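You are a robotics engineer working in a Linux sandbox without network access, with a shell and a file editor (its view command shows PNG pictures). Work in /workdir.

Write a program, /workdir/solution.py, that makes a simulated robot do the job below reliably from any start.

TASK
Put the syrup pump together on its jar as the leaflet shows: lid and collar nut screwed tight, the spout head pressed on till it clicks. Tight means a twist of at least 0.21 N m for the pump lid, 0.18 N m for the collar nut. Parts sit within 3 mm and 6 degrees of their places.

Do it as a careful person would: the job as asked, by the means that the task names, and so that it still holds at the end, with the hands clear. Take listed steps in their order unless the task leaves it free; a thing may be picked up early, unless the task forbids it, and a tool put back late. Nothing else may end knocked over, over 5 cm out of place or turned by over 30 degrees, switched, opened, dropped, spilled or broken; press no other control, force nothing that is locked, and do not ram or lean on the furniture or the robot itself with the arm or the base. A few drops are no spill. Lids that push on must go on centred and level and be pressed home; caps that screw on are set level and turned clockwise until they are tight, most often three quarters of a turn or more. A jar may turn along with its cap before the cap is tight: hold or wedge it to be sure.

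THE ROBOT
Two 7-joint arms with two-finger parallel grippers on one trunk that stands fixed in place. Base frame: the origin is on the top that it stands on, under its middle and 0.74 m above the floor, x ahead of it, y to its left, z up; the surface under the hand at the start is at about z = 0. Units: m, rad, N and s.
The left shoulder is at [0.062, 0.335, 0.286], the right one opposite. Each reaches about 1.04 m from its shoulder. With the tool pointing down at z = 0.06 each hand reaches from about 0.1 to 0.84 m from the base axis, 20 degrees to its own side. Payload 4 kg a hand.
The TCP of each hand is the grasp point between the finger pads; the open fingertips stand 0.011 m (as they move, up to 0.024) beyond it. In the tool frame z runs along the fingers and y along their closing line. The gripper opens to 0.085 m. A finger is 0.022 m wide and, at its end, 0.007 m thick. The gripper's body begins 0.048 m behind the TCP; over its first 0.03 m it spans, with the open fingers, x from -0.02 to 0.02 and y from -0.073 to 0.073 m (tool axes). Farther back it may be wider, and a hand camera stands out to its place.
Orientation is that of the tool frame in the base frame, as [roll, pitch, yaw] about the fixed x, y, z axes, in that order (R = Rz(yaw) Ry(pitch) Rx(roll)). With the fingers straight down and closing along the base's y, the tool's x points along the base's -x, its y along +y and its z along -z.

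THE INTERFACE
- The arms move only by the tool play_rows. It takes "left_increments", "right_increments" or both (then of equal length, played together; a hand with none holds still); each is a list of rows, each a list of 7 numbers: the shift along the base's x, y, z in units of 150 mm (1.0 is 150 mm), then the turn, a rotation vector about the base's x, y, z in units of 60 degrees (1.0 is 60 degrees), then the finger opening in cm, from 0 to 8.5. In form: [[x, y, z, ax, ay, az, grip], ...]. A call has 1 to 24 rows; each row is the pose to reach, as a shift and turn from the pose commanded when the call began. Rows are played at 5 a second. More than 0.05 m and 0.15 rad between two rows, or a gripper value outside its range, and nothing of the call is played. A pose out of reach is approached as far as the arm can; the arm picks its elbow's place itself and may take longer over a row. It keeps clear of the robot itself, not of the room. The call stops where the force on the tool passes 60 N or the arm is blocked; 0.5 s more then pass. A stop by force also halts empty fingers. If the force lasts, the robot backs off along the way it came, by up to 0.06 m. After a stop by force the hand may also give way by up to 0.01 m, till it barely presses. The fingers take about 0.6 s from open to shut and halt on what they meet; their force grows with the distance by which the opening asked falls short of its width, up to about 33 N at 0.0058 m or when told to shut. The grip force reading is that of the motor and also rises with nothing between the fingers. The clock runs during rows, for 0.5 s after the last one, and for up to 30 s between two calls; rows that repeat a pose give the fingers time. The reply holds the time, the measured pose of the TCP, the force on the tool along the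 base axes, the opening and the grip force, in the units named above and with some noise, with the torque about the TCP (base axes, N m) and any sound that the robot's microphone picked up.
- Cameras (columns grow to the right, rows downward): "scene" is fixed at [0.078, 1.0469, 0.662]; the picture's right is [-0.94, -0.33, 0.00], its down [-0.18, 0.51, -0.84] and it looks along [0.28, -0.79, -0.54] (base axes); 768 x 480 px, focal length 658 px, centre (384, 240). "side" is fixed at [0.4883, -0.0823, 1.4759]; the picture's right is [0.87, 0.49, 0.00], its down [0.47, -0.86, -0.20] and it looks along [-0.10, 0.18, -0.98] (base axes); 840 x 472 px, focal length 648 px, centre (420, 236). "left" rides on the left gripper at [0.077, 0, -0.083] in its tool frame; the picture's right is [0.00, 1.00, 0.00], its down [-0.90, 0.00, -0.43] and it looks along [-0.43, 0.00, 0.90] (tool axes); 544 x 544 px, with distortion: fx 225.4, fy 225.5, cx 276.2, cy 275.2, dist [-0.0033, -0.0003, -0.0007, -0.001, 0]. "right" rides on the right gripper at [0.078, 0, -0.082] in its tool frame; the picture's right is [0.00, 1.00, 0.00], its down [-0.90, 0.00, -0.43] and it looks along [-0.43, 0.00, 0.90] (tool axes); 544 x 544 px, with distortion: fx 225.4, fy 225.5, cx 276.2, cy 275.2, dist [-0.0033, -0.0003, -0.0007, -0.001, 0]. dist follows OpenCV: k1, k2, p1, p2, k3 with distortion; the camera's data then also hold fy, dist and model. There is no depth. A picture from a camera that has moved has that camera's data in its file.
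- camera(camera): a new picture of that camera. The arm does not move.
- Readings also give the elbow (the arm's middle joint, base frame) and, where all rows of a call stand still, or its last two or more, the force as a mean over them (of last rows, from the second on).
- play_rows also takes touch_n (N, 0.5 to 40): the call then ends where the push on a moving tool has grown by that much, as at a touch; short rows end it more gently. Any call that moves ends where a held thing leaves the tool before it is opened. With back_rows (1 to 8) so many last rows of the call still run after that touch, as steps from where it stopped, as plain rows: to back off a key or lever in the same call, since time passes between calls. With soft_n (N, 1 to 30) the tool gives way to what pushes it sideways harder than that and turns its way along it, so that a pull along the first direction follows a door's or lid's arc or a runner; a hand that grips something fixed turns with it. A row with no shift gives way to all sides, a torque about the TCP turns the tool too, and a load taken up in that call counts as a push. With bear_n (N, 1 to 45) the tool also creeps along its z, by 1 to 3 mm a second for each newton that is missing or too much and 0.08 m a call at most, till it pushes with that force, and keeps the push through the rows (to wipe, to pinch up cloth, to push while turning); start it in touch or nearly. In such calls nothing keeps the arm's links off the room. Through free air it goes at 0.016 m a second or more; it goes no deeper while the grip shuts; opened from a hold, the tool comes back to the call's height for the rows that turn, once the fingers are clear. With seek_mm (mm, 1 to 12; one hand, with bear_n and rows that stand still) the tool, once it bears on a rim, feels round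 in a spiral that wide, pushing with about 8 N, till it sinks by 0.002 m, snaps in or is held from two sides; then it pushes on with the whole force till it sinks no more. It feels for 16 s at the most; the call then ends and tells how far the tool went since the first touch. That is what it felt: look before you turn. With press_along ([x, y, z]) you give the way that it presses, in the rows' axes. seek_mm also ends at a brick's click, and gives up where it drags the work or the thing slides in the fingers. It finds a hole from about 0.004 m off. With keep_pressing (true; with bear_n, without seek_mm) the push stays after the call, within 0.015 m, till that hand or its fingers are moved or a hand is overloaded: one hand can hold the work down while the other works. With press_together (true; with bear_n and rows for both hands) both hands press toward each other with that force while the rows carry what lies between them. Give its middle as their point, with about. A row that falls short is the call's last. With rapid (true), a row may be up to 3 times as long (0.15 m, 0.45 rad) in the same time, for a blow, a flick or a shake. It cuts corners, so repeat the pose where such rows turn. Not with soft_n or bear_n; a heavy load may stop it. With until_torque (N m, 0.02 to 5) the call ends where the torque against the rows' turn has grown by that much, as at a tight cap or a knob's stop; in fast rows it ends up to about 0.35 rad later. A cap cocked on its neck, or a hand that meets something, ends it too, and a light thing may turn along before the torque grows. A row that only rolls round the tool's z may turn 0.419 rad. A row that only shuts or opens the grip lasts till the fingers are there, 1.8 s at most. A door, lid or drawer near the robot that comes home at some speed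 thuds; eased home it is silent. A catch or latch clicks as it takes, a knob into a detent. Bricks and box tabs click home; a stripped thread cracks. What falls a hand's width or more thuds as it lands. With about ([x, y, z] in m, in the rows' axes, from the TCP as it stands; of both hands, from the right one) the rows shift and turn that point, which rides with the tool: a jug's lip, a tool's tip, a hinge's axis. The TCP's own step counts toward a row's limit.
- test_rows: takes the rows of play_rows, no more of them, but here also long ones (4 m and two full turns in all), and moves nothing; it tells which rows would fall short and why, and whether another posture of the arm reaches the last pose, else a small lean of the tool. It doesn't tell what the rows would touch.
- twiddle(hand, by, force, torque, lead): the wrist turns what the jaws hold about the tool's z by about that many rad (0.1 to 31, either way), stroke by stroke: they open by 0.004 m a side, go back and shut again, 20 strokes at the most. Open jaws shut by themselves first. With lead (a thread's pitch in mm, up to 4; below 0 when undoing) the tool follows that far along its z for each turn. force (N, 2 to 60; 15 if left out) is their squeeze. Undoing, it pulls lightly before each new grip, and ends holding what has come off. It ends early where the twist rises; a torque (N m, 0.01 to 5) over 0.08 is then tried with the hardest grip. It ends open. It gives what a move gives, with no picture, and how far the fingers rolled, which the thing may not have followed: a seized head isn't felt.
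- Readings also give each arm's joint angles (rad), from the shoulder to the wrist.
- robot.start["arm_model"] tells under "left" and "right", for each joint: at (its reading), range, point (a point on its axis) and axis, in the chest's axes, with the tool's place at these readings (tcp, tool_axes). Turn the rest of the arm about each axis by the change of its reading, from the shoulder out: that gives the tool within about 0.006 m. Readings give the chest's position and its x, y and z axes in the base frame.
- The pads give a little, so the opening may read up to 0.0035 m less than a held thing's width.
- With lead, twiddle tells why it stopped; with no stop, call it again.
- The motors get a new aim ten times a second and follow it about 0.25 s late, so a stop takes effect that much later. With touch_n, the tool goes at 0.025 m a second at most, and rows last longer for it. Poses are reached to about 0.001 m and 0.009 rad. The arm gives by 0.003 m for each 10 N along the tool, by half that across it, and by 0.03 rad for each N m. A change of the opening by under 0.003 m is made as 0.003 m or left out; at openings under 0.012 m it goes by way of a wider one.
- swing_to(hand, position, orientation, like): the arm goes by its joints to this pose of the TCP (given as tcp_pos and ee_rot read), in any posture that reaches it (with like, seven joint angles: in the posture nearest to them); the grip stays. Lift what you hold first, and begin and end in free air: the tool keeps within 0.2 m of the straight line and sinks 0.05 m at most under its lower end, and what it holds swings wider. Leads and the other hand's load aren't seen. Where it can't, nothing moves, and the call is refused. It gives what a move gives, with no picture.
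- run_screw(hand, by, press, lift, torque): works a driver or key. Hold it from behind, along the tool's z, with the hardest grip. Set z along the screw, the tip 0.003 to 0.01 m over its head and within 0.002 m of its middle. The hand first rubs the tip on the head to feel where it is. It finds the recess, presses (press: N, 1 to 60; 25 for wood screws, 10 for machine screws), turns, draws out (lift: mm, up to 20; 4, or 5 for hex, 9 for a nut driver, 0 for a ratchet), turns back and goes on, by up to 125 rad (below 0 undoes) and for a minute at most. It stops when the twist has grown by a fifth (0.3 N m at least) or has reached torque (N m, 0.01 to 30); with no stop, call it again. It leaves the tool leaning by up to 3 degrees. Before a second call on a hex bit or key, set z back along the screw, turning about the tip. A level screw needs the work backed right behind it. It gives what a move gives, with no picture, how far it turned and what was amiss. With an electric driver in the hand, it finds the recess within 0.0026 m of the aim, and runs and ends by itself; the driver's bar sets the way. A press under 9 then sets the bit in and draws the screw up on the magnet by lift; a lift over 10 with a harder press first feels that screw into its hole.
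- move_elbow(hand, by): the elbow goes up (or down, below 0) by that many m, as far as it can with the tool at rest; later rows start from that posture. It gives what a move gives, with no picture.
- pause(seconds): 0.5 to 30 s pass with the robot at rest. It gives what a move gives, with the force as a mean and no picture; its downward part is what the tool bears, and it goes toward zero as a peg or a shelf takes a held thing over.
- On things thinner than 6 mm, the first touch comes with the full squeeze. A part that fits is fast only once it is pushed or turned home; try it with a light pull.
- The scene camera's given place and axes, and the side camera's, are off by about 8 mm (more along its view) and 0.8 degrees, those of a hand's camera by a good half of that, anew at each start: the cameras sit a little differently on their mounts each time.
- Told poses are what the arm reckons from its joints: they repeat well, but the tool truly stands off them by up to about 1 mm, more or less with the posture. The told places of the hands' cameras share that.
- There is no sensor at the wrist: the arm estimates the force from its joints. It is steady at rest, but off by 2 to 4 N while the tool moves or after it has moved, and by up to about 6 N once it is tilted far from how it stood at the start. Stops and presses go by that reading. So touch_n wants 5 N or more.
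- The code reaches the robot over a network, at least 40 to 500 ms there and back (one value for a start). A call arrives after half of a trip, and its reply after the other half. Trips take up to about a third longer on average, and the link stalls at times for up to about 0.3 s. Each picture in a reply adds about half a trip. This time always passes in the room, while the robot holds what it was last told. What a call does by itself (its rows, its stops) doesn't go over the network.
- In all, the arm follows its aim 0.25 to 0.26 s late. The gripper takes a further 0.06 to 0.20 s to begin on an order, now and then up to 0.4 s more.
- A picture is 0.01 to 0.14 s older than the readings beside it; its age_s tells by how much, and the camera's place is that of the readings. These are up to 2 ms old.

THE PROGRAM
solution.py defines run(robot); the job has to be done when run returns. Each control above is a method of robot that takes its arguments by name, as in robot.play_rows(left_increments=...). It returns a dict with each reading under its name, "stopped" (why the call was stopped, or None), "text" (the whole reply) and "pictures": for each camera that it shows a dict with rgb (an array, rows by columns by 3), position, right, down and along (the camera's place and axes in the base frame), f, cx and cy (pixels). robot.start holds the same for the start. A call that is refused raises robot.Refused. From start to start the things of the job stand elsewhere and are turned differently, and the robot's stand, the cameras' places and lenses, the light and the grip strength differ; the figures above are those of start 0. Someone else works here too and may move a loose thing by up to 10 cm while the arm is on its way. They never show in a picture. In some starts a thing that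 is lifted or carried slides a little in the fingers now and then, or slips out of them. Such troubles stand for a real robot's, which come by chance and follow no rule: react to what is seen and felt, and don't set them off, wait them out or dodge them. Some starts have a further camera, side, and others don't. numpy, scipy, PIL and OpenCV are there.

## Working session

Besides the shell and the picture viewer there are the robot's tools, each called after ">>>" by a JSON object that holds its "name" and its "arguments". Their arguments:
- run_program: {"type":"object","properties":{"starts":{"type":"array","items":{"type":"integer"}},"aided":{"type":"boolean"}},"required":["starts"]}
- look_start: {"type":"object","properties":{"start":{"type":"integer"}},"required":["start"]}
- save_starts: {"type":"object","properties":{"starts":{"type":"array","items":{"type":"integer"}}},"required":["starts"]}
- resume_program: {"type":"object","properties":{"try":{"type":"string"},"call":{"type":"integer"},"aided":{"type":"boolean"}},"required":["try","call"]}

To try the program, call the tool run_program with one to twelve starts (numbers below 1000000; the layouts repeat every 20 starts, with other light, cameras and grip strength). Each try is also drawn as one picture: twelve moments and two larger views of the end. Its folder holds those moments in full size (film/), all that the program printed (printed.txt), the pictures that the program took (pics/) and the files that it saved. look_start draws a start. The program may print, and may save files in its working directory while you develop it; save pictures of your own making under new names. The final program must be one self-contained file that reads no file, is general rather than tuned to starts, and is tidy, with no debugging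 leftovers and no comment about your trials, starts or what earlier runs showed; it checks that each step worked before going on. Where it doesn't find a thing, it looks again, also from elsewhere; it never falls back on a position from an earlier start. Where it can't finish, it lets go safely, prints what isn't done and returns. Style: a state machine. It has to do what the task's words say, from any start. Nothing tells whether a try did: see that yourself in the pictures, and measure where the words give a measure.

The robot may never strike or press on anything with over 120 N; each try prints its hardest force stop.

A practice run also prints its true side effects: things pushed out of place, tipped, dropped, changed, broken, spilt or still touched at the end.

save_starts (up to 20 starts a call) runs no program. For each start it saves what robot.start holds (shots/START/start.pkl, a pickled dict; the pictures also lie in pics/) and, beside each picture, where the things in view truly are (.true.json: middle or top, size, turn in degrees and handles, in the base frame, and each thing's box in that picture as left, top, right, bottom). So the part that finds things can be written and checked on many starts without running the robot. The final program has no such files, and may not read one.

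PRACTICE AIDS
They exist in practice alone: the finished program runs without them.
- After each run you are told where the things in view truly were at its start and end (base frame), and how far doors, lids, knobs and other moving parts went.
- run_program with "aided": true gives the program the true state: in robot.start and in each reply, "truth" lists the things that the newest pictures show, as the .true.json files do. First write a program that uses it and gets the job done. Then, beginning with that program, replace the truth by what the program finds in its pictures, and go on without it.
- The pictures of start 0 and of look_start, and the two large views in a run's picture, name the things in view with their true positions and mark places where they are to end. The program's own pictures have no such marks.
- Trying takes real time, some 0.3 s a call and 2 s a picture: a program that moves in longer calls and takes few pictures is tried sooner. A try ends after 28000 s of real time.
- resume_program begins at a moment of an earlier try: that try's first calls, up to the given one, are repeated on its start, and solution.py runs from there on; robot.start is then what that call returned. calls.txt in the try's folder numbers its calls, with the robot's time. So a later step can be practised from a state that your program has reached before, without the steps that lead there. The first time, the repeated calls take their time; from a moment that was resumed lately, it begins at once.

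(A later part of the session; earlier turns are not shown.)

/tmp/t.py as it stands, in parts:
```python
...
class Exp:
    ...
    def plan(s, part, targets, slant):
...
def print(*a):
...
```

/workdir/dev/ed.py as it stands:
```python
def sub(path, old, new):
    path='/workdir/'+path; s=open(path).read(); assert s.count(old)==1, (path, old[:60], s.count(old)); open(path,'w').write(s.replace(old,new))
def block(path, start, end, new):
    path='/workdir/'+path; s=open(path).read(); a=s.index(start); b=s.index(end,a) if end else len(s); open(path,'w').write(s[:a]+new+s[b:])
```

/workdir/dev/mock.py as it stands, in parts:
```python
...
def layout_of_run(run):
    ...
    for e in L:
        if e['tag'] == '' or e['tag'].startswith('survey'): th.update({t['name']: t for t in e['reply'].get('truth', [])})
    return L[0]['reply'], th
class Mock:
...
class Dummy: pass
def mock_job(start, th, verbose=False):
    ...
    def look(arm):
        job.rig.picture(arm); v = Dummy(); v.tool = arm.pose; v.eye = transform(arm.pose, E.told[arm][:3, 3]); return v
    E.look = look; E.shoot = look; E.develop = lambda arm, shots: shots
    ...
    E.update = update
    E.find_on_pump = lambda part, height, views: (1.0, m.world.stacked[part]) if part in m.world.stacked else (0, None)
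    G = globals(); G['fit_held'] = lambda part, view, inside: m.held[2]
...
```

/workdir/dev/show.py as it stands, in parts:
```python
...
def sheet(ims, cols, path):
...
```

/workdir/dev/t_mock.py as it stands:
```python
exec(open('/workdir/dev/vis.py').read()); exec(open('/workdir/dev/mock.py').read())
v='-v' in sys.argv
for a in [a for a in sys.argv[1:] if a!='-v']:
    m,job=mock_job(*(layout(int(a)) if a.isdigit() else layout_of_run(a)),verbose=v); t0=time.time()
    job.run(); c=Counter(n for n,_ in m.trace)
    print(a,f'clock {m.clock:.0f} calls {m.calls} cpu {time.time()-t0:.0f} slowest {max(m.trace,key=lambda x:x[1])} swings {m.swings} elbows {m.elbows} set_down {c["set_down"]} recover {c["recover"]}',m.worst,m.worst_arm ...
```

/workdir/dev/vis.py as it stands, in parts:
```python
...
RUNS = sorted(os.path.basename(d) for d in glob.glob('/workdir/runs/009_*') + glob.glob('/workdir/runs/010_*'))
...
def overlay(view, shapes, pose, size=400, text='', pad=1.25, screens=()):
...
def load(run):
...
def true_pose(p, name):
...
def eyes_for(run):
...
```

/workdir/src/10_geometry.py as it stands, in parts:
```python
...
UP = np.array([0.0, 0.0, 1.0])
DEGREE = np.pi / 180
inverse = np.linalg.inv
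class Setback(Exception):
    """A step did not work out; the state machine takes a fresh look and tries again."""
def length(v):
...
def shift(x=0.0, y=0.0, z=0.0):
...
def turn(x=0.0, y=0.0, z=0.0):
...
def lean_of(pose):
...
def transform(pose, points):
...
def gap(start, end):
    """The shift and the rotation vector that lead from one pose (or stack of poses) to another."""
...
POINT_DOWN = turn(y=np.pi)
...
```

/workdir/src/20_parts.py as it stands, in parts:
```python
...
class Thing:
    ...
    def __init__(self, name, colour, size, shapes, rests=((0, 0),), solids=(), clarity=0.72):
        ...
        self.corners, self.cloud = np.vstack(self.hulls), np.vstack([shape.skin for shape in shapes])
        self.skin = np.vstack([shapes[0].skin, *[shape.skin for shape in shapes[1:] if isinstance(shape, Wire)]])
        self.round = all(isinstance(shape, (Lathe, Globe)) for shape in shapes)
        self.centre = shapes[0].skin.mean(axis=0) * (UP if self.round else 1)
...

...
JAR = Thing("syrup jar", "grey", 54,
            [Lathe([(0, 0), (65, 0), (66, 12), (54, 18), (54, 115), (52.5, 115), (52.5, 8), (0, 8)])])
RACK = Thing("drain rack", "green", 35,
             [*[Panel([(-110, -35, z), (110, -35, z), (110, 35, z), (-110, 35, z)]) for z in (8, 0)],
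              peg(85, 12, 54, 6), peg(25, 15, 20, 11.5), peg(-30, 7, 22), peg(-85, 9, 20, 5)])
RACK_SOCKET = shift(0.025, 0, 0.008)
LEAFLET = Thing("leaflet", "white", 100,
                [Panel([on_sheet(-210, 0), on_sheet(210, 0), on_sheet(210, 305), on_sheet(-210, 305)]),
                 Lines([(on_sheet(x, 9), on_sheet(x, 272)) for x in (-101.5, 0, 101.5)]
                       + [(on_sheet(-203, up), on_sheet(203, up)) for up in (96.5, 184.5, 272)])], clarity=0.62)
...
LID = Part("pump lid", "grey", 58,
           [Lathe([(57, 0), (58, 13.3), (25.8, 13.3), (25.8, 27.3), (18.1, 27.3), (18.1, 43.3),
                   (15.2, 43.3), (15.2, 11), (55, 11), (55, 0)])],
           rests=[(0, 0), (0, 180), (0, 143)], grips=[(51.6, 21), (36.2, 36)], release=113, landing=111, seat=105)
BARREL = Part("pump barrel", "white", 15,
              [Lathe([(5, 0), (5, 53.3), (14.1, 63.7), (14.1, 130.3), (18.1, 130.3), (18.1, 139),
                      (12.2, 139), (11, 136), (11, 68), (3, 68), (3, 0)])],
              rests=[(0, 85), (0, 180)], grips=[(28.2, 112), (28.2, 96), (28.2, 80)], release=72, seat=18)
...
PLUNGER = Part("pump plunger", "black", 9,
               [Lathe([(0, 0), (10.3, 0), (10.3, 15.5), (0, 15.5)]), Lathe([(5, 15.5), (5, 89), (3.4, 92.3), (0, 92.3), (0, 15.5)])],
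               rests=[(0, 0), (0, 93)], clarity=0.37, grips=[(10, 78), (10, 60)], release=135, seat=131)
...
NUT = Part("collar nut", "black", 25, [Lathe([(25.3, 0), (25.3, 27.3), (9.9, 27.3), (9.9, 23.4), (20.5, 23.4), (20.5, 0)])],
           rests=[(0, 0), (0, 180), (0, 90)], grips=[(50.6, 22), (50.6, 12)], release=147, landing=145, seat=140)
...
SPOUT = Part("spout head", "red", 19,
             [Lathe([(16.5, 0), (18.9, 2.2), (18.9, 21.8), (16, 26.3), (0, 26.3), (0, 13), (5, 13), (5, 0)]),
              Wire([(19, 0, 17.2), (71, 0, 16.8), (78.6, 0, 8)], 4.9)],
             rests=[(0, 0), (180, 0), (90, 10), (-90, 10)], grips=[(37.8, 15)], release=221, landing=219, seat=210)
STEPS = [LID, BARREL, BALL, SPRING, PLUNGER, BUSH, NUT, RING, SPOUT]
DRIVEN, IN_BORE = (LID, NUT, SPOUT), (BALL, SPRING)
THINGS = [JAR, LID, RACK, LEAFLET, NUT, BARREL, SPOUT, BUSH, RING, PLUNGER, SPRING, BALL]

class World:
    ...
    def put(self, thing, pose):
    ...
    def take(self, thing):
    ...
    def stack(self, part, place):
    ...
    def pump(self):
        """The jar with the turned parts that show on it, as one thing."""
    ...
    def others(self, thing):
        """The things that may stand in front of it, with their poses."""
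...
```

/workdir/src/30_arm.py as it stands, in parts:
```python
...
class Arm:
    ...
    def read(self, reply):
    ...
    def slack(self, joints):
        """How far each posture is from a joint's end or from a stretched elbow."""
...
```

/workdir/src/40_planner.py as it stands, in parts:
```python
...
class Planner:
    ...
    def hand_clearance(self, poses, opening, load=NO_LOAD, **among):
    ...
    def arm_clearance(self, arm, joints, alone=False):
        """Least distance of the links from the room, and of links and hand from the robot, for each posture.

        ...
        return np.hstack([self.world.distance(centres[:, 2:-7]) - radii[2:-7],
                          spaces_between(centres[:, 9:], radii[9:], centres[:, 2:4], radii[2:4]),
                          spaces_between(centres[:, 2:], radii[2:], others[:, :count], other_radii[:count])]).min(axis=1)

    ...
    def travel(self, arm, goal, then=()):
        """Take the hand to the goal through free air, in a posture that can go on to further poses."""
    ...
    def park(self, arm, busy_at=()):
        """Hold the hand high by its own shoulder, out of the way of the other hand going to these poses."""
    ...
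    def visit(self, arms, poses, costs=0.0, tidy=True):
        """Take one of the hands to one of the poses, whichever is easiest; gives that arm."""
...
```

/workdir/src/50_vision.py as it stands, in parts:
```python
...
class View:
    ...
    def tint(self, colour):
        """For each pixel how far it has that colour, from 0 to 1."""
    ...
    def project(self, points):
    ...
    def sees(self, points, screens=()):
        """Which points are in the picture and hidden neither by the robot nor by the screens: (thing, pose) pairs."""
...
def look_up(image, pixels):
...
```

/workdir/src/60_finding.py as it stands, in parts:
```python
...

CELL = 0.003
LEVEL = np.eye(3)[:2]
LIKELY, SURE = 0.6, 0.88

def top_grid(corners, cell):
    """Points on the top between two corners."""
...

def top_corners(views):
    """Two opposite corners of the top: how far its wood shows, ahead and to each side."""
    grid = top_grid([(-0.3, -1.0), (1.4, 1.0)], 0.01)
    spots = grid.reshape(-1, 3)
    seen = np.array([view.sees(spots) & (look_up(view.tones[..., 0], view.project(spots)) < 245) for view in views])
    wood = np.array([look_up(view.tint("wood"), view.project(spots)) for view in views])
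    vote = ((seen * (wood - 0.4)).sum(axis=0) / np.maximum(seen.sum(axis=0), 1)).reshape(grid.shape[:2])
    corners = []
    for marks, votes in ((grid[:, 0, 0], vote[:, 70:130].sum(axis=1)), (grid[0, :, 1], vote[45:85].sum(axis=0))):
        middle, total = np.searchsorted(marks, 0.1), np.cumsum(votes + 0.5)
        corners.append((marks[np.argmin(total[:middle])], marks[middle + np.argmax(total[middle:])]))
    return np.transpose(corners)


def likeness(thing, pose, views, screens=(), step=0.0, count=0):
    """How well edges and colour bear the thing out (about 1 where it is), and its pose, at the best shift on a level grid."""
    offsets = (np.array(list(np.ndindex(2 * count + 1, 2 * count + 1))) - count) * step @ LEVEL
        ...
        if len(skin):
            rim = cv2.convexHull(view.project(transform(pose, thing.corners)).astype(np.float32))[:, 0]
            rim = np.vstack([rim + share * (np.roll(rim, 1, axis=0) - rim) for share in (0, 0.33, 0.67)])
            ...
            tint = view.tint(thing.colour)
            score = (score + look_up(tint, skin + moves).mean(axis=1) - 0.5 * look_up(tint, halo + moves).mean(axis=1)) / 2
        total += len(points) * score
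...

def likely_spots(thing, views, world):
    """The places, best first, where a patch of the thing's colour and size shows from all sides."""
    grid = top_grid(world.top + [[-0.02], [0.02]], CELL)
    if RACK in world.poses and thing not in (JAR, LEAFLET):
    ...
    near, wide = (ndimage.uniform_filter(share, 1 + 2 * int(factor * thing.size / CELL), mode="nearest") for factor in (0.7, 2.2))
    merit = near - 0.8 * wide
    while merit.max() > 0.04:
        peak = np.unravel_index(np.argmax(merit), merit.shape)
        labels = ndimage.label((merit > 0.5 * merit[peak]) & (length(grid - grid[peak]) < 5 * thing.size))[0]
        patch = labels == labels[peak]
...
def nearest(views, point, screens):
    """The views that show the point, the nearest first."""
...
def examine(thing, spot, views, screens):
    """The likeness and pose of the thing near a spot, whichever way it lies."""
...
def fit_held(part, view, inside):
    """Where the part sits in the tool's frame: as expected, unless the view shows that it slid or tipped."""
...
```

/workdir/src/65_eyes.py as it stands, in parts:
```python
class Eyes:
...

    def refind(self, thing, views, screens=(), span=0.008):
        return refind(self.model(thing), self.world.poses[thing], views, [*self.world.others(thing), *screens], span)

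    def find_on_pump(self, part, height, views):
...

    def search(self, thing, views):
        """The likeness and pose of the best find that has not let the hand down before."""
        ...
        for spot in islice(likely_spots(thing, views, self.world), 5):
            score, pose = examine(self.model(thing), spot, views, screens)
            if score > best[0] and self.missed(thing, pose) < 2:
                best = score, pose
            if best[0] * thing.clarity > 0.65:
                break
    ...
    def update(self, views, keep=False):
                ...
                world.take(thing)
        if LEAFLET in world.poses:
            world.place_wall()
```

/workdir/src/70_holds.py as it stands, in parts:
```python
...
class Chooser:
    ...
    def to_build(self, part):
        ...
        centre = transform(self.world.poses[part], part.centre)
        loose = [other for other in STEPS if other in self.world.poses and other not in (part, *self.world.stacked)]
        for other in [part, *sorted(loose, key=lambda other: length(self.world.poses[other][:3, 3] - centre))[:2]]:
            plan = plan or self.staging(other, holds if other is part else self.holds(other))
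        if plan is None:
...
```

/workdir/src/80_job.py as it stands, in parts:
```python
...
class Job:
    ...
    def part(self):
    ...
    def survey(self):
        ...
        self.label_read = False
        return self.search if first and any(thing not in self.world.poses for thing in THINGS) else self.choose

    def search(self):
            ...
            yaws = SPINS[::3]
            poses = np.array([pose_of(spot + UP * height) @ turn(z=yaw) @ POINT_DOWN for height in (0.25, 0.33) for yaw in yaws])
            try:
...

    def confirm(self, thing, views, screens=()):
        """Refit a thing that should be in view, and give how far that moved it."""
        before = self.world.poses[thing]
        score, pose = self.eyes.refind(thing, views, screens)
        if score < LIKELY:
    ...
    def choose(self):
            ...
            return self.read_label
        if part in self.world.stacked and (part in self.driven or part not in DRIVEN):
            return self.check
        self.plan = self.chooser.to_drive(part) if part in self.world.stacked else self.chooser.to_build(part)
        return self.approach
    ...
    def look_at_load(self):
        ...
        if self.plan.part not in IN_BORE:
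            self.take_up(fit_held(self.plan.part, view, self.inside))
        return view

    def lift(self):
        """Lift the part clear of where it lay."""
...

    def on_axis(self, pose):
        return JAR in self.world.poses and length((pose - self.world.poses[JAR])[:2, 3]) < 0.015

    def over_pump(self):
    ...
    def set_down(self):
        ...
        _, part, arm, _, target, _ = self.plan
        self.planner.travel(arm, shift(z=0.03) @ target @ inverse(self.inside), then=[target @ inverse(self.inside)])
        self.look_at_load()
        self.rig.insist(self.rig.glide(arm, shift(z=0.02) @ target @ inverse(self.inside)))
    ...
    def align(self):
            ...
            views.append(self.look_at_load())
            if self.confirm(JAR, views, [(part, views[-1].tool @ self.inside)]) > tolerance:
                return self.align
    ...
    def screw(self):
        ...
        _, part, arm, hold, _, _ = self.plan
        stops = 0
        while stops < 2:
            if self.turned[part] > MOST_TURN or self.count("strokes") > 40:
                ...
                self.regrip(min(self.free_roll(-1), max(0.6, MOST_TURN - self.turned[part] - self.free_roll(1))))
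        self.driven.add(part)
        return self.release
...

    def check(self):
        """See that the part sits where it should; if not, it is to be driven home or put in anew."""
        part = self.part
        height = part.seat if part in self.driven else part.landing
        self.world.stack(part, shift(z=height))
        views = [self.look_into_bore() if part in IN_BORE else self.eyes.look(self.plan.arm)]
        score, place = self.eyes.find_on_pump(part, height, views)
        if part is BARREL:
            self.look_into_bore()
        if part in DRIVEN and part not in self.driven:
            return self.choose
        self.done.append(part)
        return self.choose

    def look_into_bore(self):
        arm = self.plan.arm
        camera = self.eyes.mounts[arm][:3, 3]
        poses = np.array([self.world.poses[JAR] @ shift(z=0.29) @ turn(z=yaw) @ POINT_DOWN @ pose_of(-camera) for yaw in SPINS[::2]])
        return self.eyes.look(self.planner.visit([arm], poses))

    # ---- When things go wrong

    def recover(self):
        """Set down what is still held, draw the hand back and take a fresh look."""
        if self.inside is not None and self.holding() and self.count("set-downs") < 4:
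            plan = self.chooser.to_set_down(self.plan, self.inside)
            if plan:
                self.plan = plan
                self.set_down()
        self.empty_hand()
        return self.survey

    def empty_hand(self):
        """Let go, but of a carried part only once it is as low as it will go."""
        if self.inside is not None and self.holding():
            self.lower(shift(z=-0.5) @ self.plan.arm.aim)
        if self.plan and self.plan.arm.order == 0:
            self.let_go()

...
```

```bash
cd /workdir && export OMP_NUM_THREADS=1; python3 - <<'EOF'
exec(open('/workdir/dev/ed.py').read())
sub('src/40_planner.py',"radii[9:], centres[:, 2:4], radii[2:4])","radii[9:], centres[:, :4], radii[:4])")
E='src/65_eyes.py'
block(E,'    def search(self, thing','        if LEAFLET in world.poses:','''    def discount(self, thing, find):
        """A find counts for less each time that a closer look did not bear it out."""
        score, pose = find
        missed = sum(other is thing and length(place[:3, 3] - pose[:3, 3]) < 0.015 for other, place in self.misses) if score else 0
        return score - 0.12 * missed, pose

    def finds(self, thing, views):
        """The likeness and pose of the thing wherever it may be, the likeliest places first."""
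        world, screens = self.world, self.world.others(thing)
        if thing in world.poses:
            yield self.refind(thing, views)
        if thing is PLUNGER and RACK in world.poses:
            yield refind(thing, world.poses[RACK] @ RACK_SOCKET, views, screens, 0.002)
        if JAR in world.poses and world.stacked.keys() | {thing} == set(STEPS[:len(world.stacked) + 1]) and thing not in IN_BORE:
            score, place = self.find_on_pump(thing, thing.landing, nearest(views, world.poses[JAR][:3, 3] + UP * thing.landing, ())[:5])
            yield score, world.poses[JAR] @ place
        for spot in islice(likely_spots(thing, views, world), 5):
            yield examine(self.model(thing), spot, views, screens)

    def update(self, views, keep=False):
        """Search for what is not known; unless told to keep it, see that the rest is still in its place."""
        world = self.world
        if world.top is None:
            world.top = top_corners(views)
        for thing in THINGS:
            if thing in world.stacked or keep and thing in world.poses:
                continue
            score, pose = 0, None
            for find in self.finds(thing, views):
                score, pose = max((score, pose), self.discount(thing, find), key=score_of)
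                if score > SURE:
                    break
            if score > LIKELY:
                world.put(thing, pose)
            elif thing not in (RACK, LEAFLET):
                world.take(thing)
''')
sub('src/60_finding.py','''    merit = near - 0.8 * wide
''','''    merit = near - 0.8 * wide
    if LEAFLET in world.poses and thing is not LEAFLET:
        merit[(np.abs(transform(inverse(world.poses[LEAFLET]), grid))[..., :2] < (0.21, 0.096)).all(axis=2)] = 0
''')
sub('src/20_parts.py',"THINGS = [JAR, LID, RACK, LEAFLET,","THINGS = [JAR, LEAFLET, LID, RACK,")
sub('src/70_holds.py','''        loose = [other for other in STEPS if other in self.world.poses and other not in (part, *self.world.stacked)]
        for other in [part, *sorted(loose, key=lambda other: length(self.world.poses[other][:3, 3] - centre))[:2]]:
''','''        gaps = {other: length(transform(pose, other.cloud) - centre).min() for other, pose in self.world.poses.items()
                if other in STEPS and other not in (part, *self.world.stacked)}
        for other in [part, *sorted((other for other in gaps if gaps[other] < 0.09), key=gaps.get)]:
''')
J='src/80_job.py'
sub(J,'''            self.take_up(fit_held(self.plan.part, view, self.inside))
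        return view
''','''            self.take_up(fit_held(self.plan.part, view, self.inside))
        view.block(view.free, [transform(view.tool @ self.inside, hull) for hull in self.plan.part.hulls])
        return view
''')
sub(J,"self.confirm(JAR, views, [(part, views[-1].tool @ self.inside)])","self.confirm(JAR, views)")
sub(J,"def confirm(self, thing, views, screens=()):","def confirm(self, thing, views):")
sub(J,"self.eyes.refind(thing, views, screens)","self.eyes.refind(thing, views)")
sub(E,'''    def refind(self, thing, views, screens=(), span=0.008):
        return refind(self.model(thing), self.world.poses[thing], views, [*self.world.others(thing), *screens], span)
''','''    def refind(self, thing, views):
        return refind(self.model(thing), self.world.poses[thing], views, self.world.others(thing))
''')
sub(J,'''        self.planner.travel(arm, shift(z=0.03) @ target @ inverse(self.inside), then=[target @ inverse(self.inside)])
''','''        down = target @ inverse(self.inside)
        self.planner.park(self.rig.other(arm), [down])
        self.planner.travel(arm, shift(z=0.03) @ down, then=[down, down @ BACK_OFF])
''')
sub(J,"for height in (0.25, 0.33) for yaw","for height in (0.28, 0.35) for yaw")
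sub('dev/mock.py',"v = Dummy(); v.tool = arm.pose;","v = Dummy(); v.free = None; v.block = lambda *a: None; v.tool = arm.pose;")
EOF
cat > dev/t_false.py <<'EOF'
exec(open('/workdir/dev/vis.py').read())
out=[]
for run in (RUNS[3:]+['011_start60','011_start63'])[int(sys.argv[1])::2]:
    P,eyes,look=eyes_for(run); S=[p for p in P if p['tag'].startswith('survey')][:8]; V=[look(p) for p in S]; TT={}
    for p in S: TT.update(p['T'])
    eyes.update(V); W=eyes.world
    for th in THINGS:
        if th.name not in TT: continue
        U=true_pose(dict(T=TT),th.name); keep=W.poses.pop(th,None); tr,fa=[0],[0]
        for sc,T in eyes.finds(th,V):
            if T is not None: (tr if length(transform(T,th.centre)-transform(U,th.centre))<(0.04 if th is BARREL else 0.012) else fa).append(sc)
        if th is PLUNGER:
            R=W.poses[RACK]; W.poses[RACK]=R@turn(z=np.pi); fa.append(next(eyes.finds(th,V))[0]); W.poses[RACK]=R
        if keep is not None: W.poses[th]=keep
        out.append((run,th.name,max(tr),max(fa)))
pickle.dump(out,open(f'/tmp/f{sys.argv[1]}.pkl','wb'))
EOF
(python3 dev/t_false.py 0 & python3 dev/t_false.py 1; wait) 2>&1 | tail -5; cat > /tmp/fs.py <<'EOF'
import pickle,numpy as np
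np.set_printoptions(precision=2,suppress=True,linewidth=170)
D=pickle.load(open('/tmp/f0.pkl','rb'))+pickle.load(open('/tmp/f1.pkl','rb'))
for n in dict.fromkeys(d[1] for d in D): print(f'{n:13} true',np.sort([d[2] for d in D if d[1]==n]),'false',np.sort([d[3] for d in D if d[1]==n])[-4:])
EOF
python3 /tmp/fs.py
```

```text
syrup jar     true [0.87 0.94 0.96 0.99 1.01 1.03 1.03 1.09 1.09 1.1  1.1  1.13] false [0.46 0.47 0.55 0.59]
leaflet       true [1.01 1.02 1.02 1.04 1.05 1.06 1.07 1.1  1.14] false [0.83 0.84 0.85 0.89]
pump lid      true [1.07 1.07 1.08 1.1  1.14 1.15 1.18 1.19 1.2  1.22 1.25 1.26] false [0.67 0.67 0.72 0.83]
drain rack    true [0.98 0.99 1.02 1.03 1.03 1.03 1.05 1.05 1.06 1.07 1.1  1.11] false [0.57 0.61 0.62 0.67]
collar nut    true [1.02 1.03 1.06 1.07 1.09 1.1  1.12 1.13 1.13 1.13 1.13 1.15] false [0.5  0.51 0.51 0.54]
pump barrel   true [0.92 0.93 0.96 0.97 1.   1.   1.01 1.02 1.03 1.03 1.03 1.05] false [0.64 0.65 0.65 0.66]
spout head    true [0.85 0.92 0.94 0.99 0.99 1.   1.01 1.04 1.04 1.05 1.06 1.08] false [0.47 0.47 0.49 0.5 ]
guide bush    true [0.99 1.01 1.01 1.02 1.03 1.04 1.04 1.05 1.05 1.08 1.11 1.13] false [0.   0.   0.   0.33]
portion ring  true [0.7  0.82 1.04 1.06 1.06 1.08 1.09 1.09 1.1  1.11 1.11 1.12] false [0 0 0 0]
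pump plunger  true [0.66 0.71 0.83 0.84 0.85 0.86 0.87 0.88 0.91 0.94 0.97 0.99] false [1.05 1.05 1.08 1.11]
pump spring   true [0.91 0.94 0.98 0.98 1.   1.01 1.01 1.01 1.06 1.08 1.09 1.15] false [0.7  0.7  0.71 0.74]
valve ball    true [0.78 0.96 0.97 0.98 1.01 1.04 1.06 1.09 1.1  1.11 1.21 1.23] false [0.75 0.77 0.84 0.87]
```

```bash
cd /workdir && export OMP_NUM_THREADS=1; cat > /tmp/a.py <<'EOF'
exec(open('/workdir/dev/vis.py').read())
ims=[]
for run in ['010_start41','010_start47','011_start63']:
    P,eyes,look=eyes_for(run); S=[p for p in P if p['tag'].startswith('survey')][:8]; V=[look(p) for p in S]
    eyes.update(V); W=eyes.world; th=PLUNGER; W.poses.pop(th)
    F=[f for f in eyes.finds(th,V) if f[1] is not None]
    print(run,[(round(s,2),T[:3,3],round(lean_of(T),1)) for s,T in F])
    for s,T in [F[0],max(F[1:],key=score_of)]:
        for v in nearest(V,transform(T,th.centre),())[:3]: ims.append(overlay(v,th.shapes,T,210,f'{s:.2f}',pad=1.5,screens=W.others(th)))
sheet(ims,6,'/workdir/view/s.png')
EOF
python3 /tmp/a.py
```

```text
010_start41 [(np.float64(0.97), array([ 0.25, -0.15,  0.01]), np.float64(0.0)), (np.float64(0.97), array([ 0.25, -0.15,  0.01]), np.float64(0.0)), (np.float64(0.82), array([ 0.47, -0.48,  0.01]), np.float64(1.6)), (np.float64(0.91), array([ 0.51, -0.48,  0.01]), np.float64(1.6)), (np.float64(1.03), array([-0.16,  0.01,  0.01]), np.float64(1.6)), (np.float64(0.96), array([-0.16, -0.29,  0.01]), np.float64(1.6))]
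010_start47 [(np.float64(0.83), array([ 0.42, -0.16,  0.01]), np.float64(0.0)), (np.float64(0.88), array([0.48, 0.76, 0.01]), np.float64(1.6)), (np.float64(0.83), array([ 0.42, -0.16,  0.01]), np.float64(0.0)), (np.float64(0.65), array([0.77, 0.23, 0.01]), np.float64(1.6)), (np.float64(0.83), array([0.39, 0.77, 0.01]), np.float64(1.6)), (np.float64(0.8), array([ 0.49, -0.52,  0.01]), np.float64(1.6))]
011_start63 [(np.float64(0.91), array([ 0.17, -0.02,  0.01]), np.float64(0.0)), (np.float64(0.63), array([ 0.6 , -0.48,  0.01]), np.float64(1.6)), (np.float64(0.67), array([ 0.67, -0.48,  0.01]), np.float64(1.6)), (np.float64(0.61), array([ 0.5 , -0.47,  0.01]), np.float64(1.6)), (np.float64(0.93), array([-0.15,  0.  ,  0.01]), np.float64(1.6)), (np.float64(0.59), array([ 0.2 , -0.48,  0.01]), np.float64(1.6))]
```

View /workdir/view/s.png

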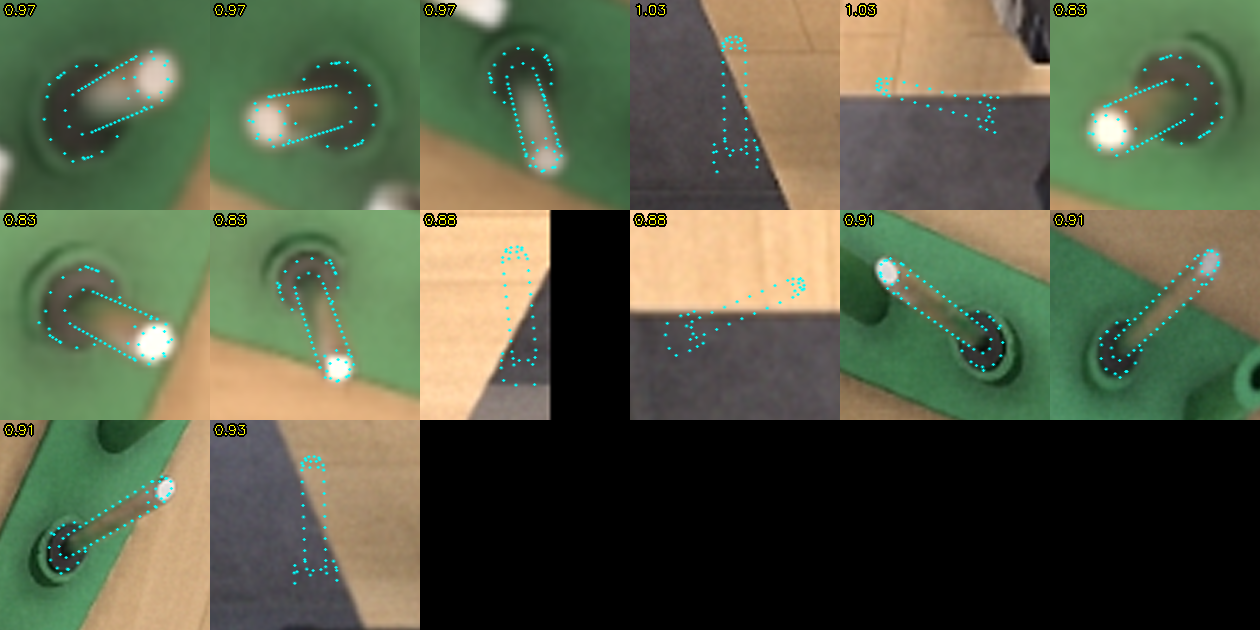

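```bash
cd /workdir && export OMP_NUM_THREADS=1; python3 - <<'EOF'
exec(open('/workdir/dev/ed.py').read())
F='src/60_finding.py'
sub(F,"grid = top_grid(world.top + [[-0.02], [0.02]], CELL)","grid = top_grid(world.top + [[0.015], [-0.015]], CELL)")
sub(F,"view.project(transform(pose, thing.corners)).astype","view.project(transform(pose, thing.body)).astype")
sub(F,"- 0.5 * look_up(tint, halo + moves)","- 0.7 * look_up(tint, halo + moves)")
sub('src/20_parts.py','''        self.skin = np.vstack([shapes[0].skin, *[shape.skin for shape in shapes[1:] if isinstance(shape, Wire)]])
''','''        coloured = [shapes[0], *[shape for shape in shapes[1:] if isinstance(shape, Wire)]]
        self.skin = np.vstack([shape.skin for shape in coloured])
        self.body = np.vstack([hull for shape in coloured for hull in shape.hulls])
''')
sub('src/65_eyes.py','''            yield examine(self.model(thing), spot, views, screens)
''','''            score, pose = examine(self.model(thing), spot, views, screens)
            if score and np.array_equal(np.sign(transform(pose, thing.centre)[:2] - world.top), [[1, 1], [-1, -1]]):
                yield score, pose
''')
EOF
cat > /tmp/a.py <<'EOF'
exec(open('/workdir/dev/vis.py').read())
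P,eyes,look=eyes_for('010_start43'); S=[p for p in P if p['tag'].startswith('survey')][:8]; V=[look(p) for p in S]
print(top_corners(V))
sheet([v.rgb for v in V[:4]]+[np.repeat((v.tint('wood')*255).astype(np.uint8)[...,None],3,2) for v in V[:4]],4,'/workdir/view/s.png')
im=cv2.imread('/workdir/view/s.png'); cv2.imwrite('/workdir/view/s.png',cv2.resize(im,None,fx=0.6,fy=0.6,interpolation=cv2.INTER_AREA))
EOF
python3 /tmp/a.py; (python3 dev/t_false.py 0 & python3 dev/t_false.py 1; wait) 2>&1 | tail -5; python3 /tmp/fs.py
```

```text
[[-0.15 -0.49]
 [ 0.81  0.39]]
syrup jar     true [0.84 0.93 0.95 0.99 1.   1.02 1.03 1.08 1.09 1.1  1.1  1.12] false [0.19 0.38 0.46 0.52]
leaflet       true [0.   0.94 0.95 0.98 1.01 1.05 1.05 1.06 1.09] false [0.69 0.71 0.72 0.81]
pump lid      true [1.04 1.07 1.07 1.08 1.14 1.14 1.17 1.19 1.2  1.22 1.24 1.26] false [0.65 0.66 0.72 0.75]
drain rack    true [0.99 1.   1.03 1.04 1.04 1.06 1.06 1.1  1.1  1.1  1.1  1.11] false [0.57 0.59 0.6  0.72]
collar nut    true [1.01 1.02 1.05 1.07 1.08 1.1  1.12 1.12 1.12 1.13 1.13 1.15] false [0.39 0.42 0.46 0.46]
pump barrel   true [0.91 0.93 0.96 0.97 0.99 1.   1.   1.01 1.02 1.03 1.03 1.04] false [0.59 0.59 0.61 0.61]
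spout head    true [0.   0.9  0.94 0.98 0.99 0.99 1.01 1.04 1.04 1.05 1.06 1.08] false [0.46 0.46 0.48 0.51]
guide bush    true [0.99 1.01 1.01 1.02 1.03 1.04 1.04 1.04 1.05 1.08 1.11 1.13] false [0.   0.   0.   0.24]
portion ring  true [0.7  0.82 1.04 1.06 1.06 1.08 1.08 1.09 1.09 1.11 1.11 1.12] false [0 0 0 0]
pump plunger  true [0.64 0.71 0.83 0.84 0.85 0.86 0.87 0.87 0.93 0.94 0.96 0.98] false [0.73 0.73 0.74 0.78]
pump spring   true [0.9  0.94 0.96 0.97 0.99 1.   1.01 1.01 1.05 1.08 1.08 1.15] false [0.58 0.59 0.67 0.67]
valve ball    true [0.77 0.8  0.95 0.95 0.98 1.   1.03 1.05 1.09 1.09 1.17 1.23] false [0.67 0.7  0.73 0.84]
```

View /workdir/view/s.png

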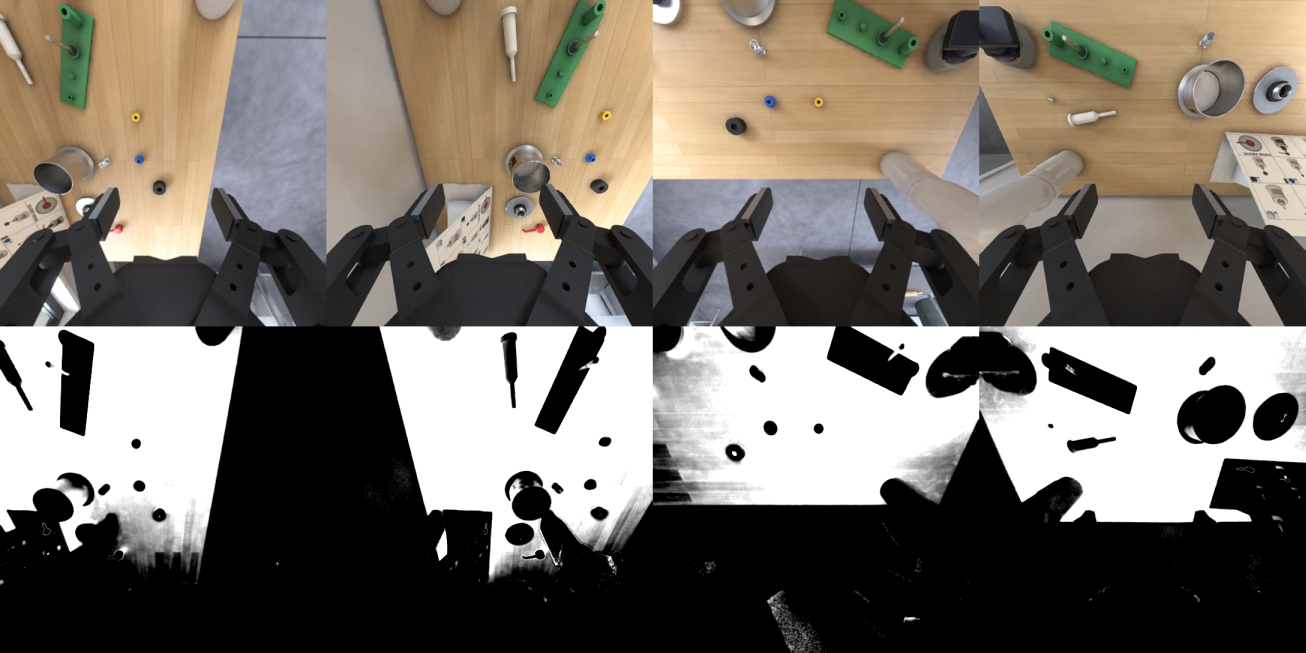

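```bash
cd /workdir && export OMP_NUM_THREADS=1; python3 - <<'EOF'
exec(open('/workdir/dev/ed.py').read())
F='src/60_finding.py'
block(F,'def top_corners','def likeness','''def top_corners(views):
    """Two opposite corners of the top: where a rectangle of its size, either way round, covers the most wood."""
    grid = top_grid([(-0.4, -1.1), (1.4, 1.1)], 0.005)
    spots = grid.reshape(-1, 3)
    seen = np.array([view.sees(spots) / length(spots - view.eye) ** 3 for view in views])
    wood = np.array([look_up(view.tint("wood"), view.project(spots)) for view in views])
    vote = ((seen * (wood - 0.4)).sum(axis=0) / (seen.max(axis=0) + 1e-9) * (seen.max(axis=0) + 0.5) ** 0.5).reshape(grid.shape[:2])
    options = []
    for size in (TOP_SIZE, TOP_SIZE[::-1]):
        cover = ndimage.uniform_filter(vote, np.rint(size / 0.005).astype(int), mode="constant")
        middle = grid[np.unravel_index(np.argmax(cover), cover.shape)][:2]
        options.append((cover.max(), np.array([middle - size / 2, middle + size / 2])))
    return max(options, key=score_of)[1]


'''.replace("""((seen * (wood - 0.4)).sum(axis=0) / (seen.max(axis=0) + 1e-9) * (seen.max(axis=0) + 0.5) ** 0.5)""","(seen * (wood - 0.4)).sum(axis=0)").replace("** 3 for","** 2 for"))
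sub(F,"CELL = 0.003\n","CELL = 0.003\nTOP_SIZE = np.array([1.25, 0.88])\n")
P='src/20_parts.py'
sub(P,"rests=[(0, 0), (0, 180), (0, 143)], grips","rests=[(0, 0), (0, 180), (0, 143)], clarity=0.82, grips")
EOF
cat > /tmp/a.py <<'EOF'
exec(open('/workdir/dev/vis.py').read())
for run in (RUNS[3:]+['011_start60','011_start63'])[int(sys.argv[1])::2]:
    P,eyes,look=eyes_for(run); S=[p for p in P if p['tag'].startswith('survey')][:8]; V=[look(p) for p in S]
    print(run,top_corners(V).ravel()*1000)
EOF
python3 /tmp/a.py 0 & python3 /tmp/a.py 1; wait
```

```text
010_start41 [-140. -480. 1110.  400.]
010_start43 [-140. -480. 1110.  400.]
010_start45 [-145. -440.  735.  810.]
010_start49 [-100. -540.  780.  710.]
010_start51 [-100. -540.  780.  710.]
011_start60 [ -95. -440.  785.  810.]
010_start42 [-140. -480. 1110.  400.]
010_start44 [-150. -590.  730.  660.]
010_start47 [ -95. -490.  785.  760.]
010_start50 [-150. -490.  730.  760.]
010_start56 [-100. -590.  780.  660.]
011_start63 [-140. -480. 1110.  400.]
```

```bash
cd /workdir && export OMP_NUM_THREADS=1; cat > /tmp/a.py <<'EOF'
exec(open('/workdir/dev/vis.py').read())
for run in (RUNS[3:])[int(sys.argv[1])::2]:
    P,eyes,look=eyes_for(run); S=[p for p in P if p['tag'].startswith('survey')][:8]; V=[look(p) for p in S]
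    eyes.update(V); W=eyes.world; U=W.poses[RACK]@RACK_SOCKET
    k=[p['i'] for p in P if p['tag']=='look pump plunger']
    if not k: continue
    scr=[(RACK,W.poses[RACK])]
    late=[look(p) for p in P if p['i']>k[0] and p['tag'].split()[0] in('hover','after')]; early=[look(p) for p in P if 8<p['i']<k[0]-3 and p['tag'].split()[0] in('hover','after')]
    c=transform(U,PLUNGER.centre)+UP*0.01
    print(run,'survey %.2f'%refind(PLUNGER,U,V,scr,0.002)[0],'full %.2f'%refind(PLUNGER,U,early,scr,0.002)[0],len(nearest(early,c,())),'empty %.2f'%refind(PLUNGER,U,late,scr,0.002)[0],len(nearest(late,c,())))
EOF
python3 /tmp/a.py 0 & python3 /tmp/a.py 1; wait
```

```text
010_start42 survey 0.64 full 0.71 2 empty 0.25 4
010_start47 survey 0.83 full 1.12 2 empty 0.09 2
010_start56 survey 0.91 full 0.98 3 empty 0.22 3
010_start41 survey 0.96 full 1.24 4 empty 0.24 2
010_start43 survey 0.87 full 1.21 4 empty 0.37 1
010_start49 survey 0.87 full 1.15 2 empty 0.23 5
010_start51 survey 0.98 full 1.26 4 empty 0.20 2
```

```bash
cd /workdir && export OMP_NUM_THREADS=1; python3 - <<'EOF'
exec(open('/workdir/dev/ed.py').read())
sub('src/65_eyes.py','''            yield refind(thing, world.poses[RACK] @ RACK_SOCKET, views, screens, 0.002)
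''','''            score, pose = refind(thing, world.poses[RACK] @ RACK_SOCKET, views, screens, 0.002)
            yield 1.3 * score, pose
''')
J='src/80_job.py'
sub(J,'''        return self.search if first and any(thing not in self.world.poses for thing in THINGS) else self.choose
''','''        if first and any(thing not in self.world.poses for thing in THINGS):
            return self.search
        return self.check if self.part in self.world.poses and self.on_axis(self.world.poses[self.part]) else self.choose
''')
sub(J,'''        if part in self.world.stacked and (part in self.driven or part not in DRIVEN):
            return self.check
''','')
block(J,'    def check(self)','    # ---- When things go wrong','''    def check(self):
        """See that the part sits where it should; if it does not, it is to be driven home or put in anew."""
        part, views = self.part, []
        height = part.seat if part in self.driven else part.landing
        self.world.stack(part, shift(z=height))
        for attempt in range(3):
            at_hand = attempt == 0 and part not in IN_BORE and self.plan and self.on_axis(self.plan.arm.pose, 0.09)
            views.append(self.eyes.look(self.plan.arm) if at_hand else self.look_at_pump(2.1 * attempt))
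            self.confirm(JAR, views)
            score, place = self.eyes.find_on_pump(part, height, views)
            offset, rotation = gap(shift(z=height), place)
            in_place = length(offset) < 0.003 and length(rotation[:3 if part is SPOUT else 2]) < 5 * DEGREE
            if part is BARREL:
                self.look_at_pump(0, True)
            if part in IN_BORE or score > LIKELY + 0.1 and in_place:
                if part in self.driven or part not in DRIVEN:
                    self.done.append(part)
                return self.choose
        print(f"check: the {part.name} is not in its place")
        if score > LIKELY and (part in self.driven or self.turned[part]):
            self.driven.discard(part)
            return self.choose
        self.driven.discard(part)
        self.world.take(part)
        if score < LIKELY:
            return self.survey
        self.world.put(part, self.world.poses[JAR] @ place)
        return self.choose

    def look_at_pump(self, bearing, bore=False):
        """A view from above the pump, with the camera toward a bearing; for a part in the bore, straight down it."""
        top = self.world.poses[JAR] @ shift(z=self.world.pump().height + 0.05)
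        aside = shift(-0.077, 0, 0.02) if self.part in IN_BORE or bore else np.eye(4)
        poses = np.array([top @ turn(z=spin) @ POINT_DOWN @ aside for spin in SPINS[::2]])
        arms = [self.plan.arm] if self.plan else self.rig.arms
        return self.eyes.look(self.planner.visit(arms, poses, np.cos(SPINS[::2] - bearing) * (bearing > 0)))

''')
sub(J,'''    def on_axis(self, pose):
        return JAR in self.world.poses and length((pose - self.world.poses[JAR])[:2, 3]) < 0.015
''','''    def on_axis(self, pose, within=0.015):
        return JAR in self.world.poses and length((pose - self.world.poses[JAR])[:2, 3]) < within
''')
block(J,'    def recover(self)','    def empty_hand','''    def recover(self):
        """Set down what is still held, draw the hand back and take a fresh look."""
        held = self.inside is not None and self.holding()
        if held and self.count("set-downs") < 4:
            plan = self.chooser.to_set_down(self.plan, self.inside)
            if plan:
                self.plan = plan
                self.set_down()
        fell_in = self.inside is not None and self.plan.part in IN_BORE and self.on_axis(self.plan.arm.pose, 0.04)
        self.empty_hand()
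        return self.check if fell_in else self.survey

''')
block(J,'        stops = 0\n','        self.driven.add(part)','''        stops, limit = 0, max(MOST_TURN, self.turned[part] + 1)
        while stops < 2:
            if self.turned[part] > limit or self.count("strokes") > 60:
                raise Setback(f"the {part.name} does not get tight")
            careful = stops or self.turned[part] > FREE_TURN - 0.1
            angle = min(self.free_roll(1), 0.5 if careful else FREE_TURN - self.turned[part])
            went, stopped = self.twist(angle, 0.022 if careful else 0.14) if angle > 0.05 else (0, False)
            self.turned[part] += went
            stops = (stops + 1 if went < 0.2 else 1) if stopped else 0
            if stops == 1 or stops == 0 and self.free_roll(1) < 0.3:
                self.regrip(min(self.free_roll(-1), max(0.6, limit - self.turned[part] - self.free_roll(1))))
''')
sub('dev/mock.py',"if part in m.world.stacked else (0, None)","if part in m.world.stacked else (0, np.eye(4))")
sub('dev/mock.py',"(1.0, m.world.stacked[part])","(1.0, inverse(W.poses[JAR]) @ m.world.poses[part])")
EOF
(python3 dev/t_mock.py 0 4  > /tmp/m0.txt 2>&1 & python3 dev/t_mock.py 011_start63 011_start60 > /tmp/m1.txt 2>&1; wait); cat /tmp/m0.txt /tmp/m1.txt | cut -c1-220; python3 build.py dev/common.py dev/wrap.py
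```

```text
the pump is put together
0 clock 488 calls 326 cpu 24 slowest ('align', 3.4717808639999994) swings 1 elbows 0 set_down 0 recover 0 (0.0005, 'insert pump spring') (0.0365, 'align valve ball')
the pump is put together
4 clock 534 calls 350 cpu 24 slowest ('choose', 1.849845069999997) swings 0 elbows 0 set_down 1 recover 0 (0.0009, 'insert pump spring') (0.036, 'approach collar nut')
screw: the collar nut does not get tight
check: the collar nut is not in its place
screw: the collar nut does not get tight
check: the collar nut is not in its place
screw: the collar nut does not get tight
check: the collar nut is not in its place
screw: the collar nut does not get tight
check: the collar nut is not in its place
screw: the collar nut does not get tight
check: the collar nut is not in its place
screw: the collar nut does not get tight
check: the collar nut is not in its place
screw: the collar nut does not get tight
check: the collar nut is not in its place
screw: the collar nut does not get tight
check: the collar nut is not in its place
screw: the collar nut does not get tight
not done: collar nut, portion ring, spout head
011_start63 clock 1364 calls 944 cpu 51 slowest ('screw', 5.214530193999998) swings 1 elbows 0 set_down 0 recover 8 (0.0006, 'insert pump spring') (-0.0247, 'survey pump lid')
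check: none of the wanted poses can be reached
choose: no hand can reach the pump lid from above
choose: no hand can reach the pump lid from above
choose: no hand can reach the pump lid from above
choose: no hand can reach the pump lid from above
choose: no hand can reach the pump lid from above
choose: no hand can reach the pump lid from above
choose: no hand can reach the pump lid from above
choose: no hand can reach the pump lid from above
not done: pump lid, pump barrel, valve ball, pump spring, pump plunger, guide bush, collar nut, portion ring, spout head
011_start60 clock 454 calls 250 cpu 15 slowest ('survey', 1.7924061689999888) swings 0 elbows 0 set_down 0 recover 8 (0.094, 'finish pump lid') (0.07, 'finish pump lid')
```

```bash
cd /workdir && export OMP_NUM_THREADS=1; python3 - <<'EOF'
exec(open('/workdir/dev/ed.py').read())
sub('dev/mock.py',"        if e['tag'] == '' or e['tag'].startswith('survey'): th.update({t['name']: t for t in e['reply'].get('truth', [])})","        if e['tag'] == '' or e['tag'].startswith('survey'): th.update({t['name']: t for t in e['reply'].get('truth', [])})\n        else: break")
EOF
cat > /tmp/dbg.py <<'EOF'
exec(open('/workdir/dev/vis.py').read()); exec(open('/workdir/dev/mock.py').read())
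m,job=mock_job(*layout_of_run('011_start63'),verbose=False)
f=job.free_roll; n=[0]
def g(s):
    r=f(s); a=job.plan.arm
    if job.plan.part is NUT and n[0]<12: n[0]+=1; print(s,r,a.name,a.joints,a.slack(a.joints),job.planner.arm_clearance(a,a.joints[None]),job.planner.hand_clearance(a.aim[None],0.06,skip=[JAR,*job.world.stacked]),job.turned[NUT])
    return r
job.free_roll=g; job.run()
EOF
python3 /tmp/dbg.py | head -20
```

```text
1 0.14 right [ 2.96 -0.77  2.04  1.59  0.72  1.24 -0.39] 0.09833000000000025 [0.01] [0.09] 0
1 0.14 right [ 2.97 -0.76  2.07  1.59  0.69  1.22 -0.51] 0.08633000000000024 [0.02] [0.09] 0.1399999999999999
-1 0.0 right [ 2.97 -0.76  2.07  1.59  0.69  1.22 -0.51] 0.08633000000000024 [0.02] [0.09] 0.1399999999999999
1 0.14 right [ 2.97 -0.76  2.07  1.59  0.69  1.22 -0.51] 0.08633000000000024 [0.02] [0.09] 0.1399999999999999
1 0.14 right [ 2.97 -0.76  2.07  1.59  0.69  1.22 -0.51] 0.08633000000000024 [0.02] [0.09] 0.1399999999999999
1 0.14 right [ 2.98 -0.74  2.1   1.59  0.67  1.21 -0.63] 0.07333000000000034 [0.02] [0.09] 0.28
-1 0.0 right [ 2.98 -0.74  2.1   1.59  0.67  1.21 -0.63] 0.07333000000000034 [0.02] [0.09] 0.28
1 0.14 right [ 2.98 -0.74  2.1   1.59  0.67  1.21 -0.63] 0.07333000000000034 [0.02] [0.09] 0.28
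1 0.14 right [ 2.98 -0.74  2.1   1.59  0.67  1.21 -0.63] 0.07333000000000034 [0.02] [0.09] 0.28
1 0.14 right [ 3.   -0.72  2.14  1.59  0.64  1.19 -0.75] 0.059330000000000105 [0.03] [0.09] 0.42000000000000015
-1 0.0 right [ 3.   -0.72  2.14  1.59  0.64  1.19 -0.75] 0.059330000000000105 [0.03] [0.09] 0.42000000000000015
1 0.14 right [ 3.   -0.72  2.14  1.59  0.64  1.19 -0.75] 0.059330000000000105 [0.03] [0.09] 0.42000000000000015
screw: the collar nut does not get tight
check: the collar nut is not in its place
screw: the collar nut does not get tight
check: the collar nut is not in its place
screw: the collar nut does not get tight
check: the collar nut is not in its place
screw: the collar nut does not get tight
check: the collar nut is not in its place
```

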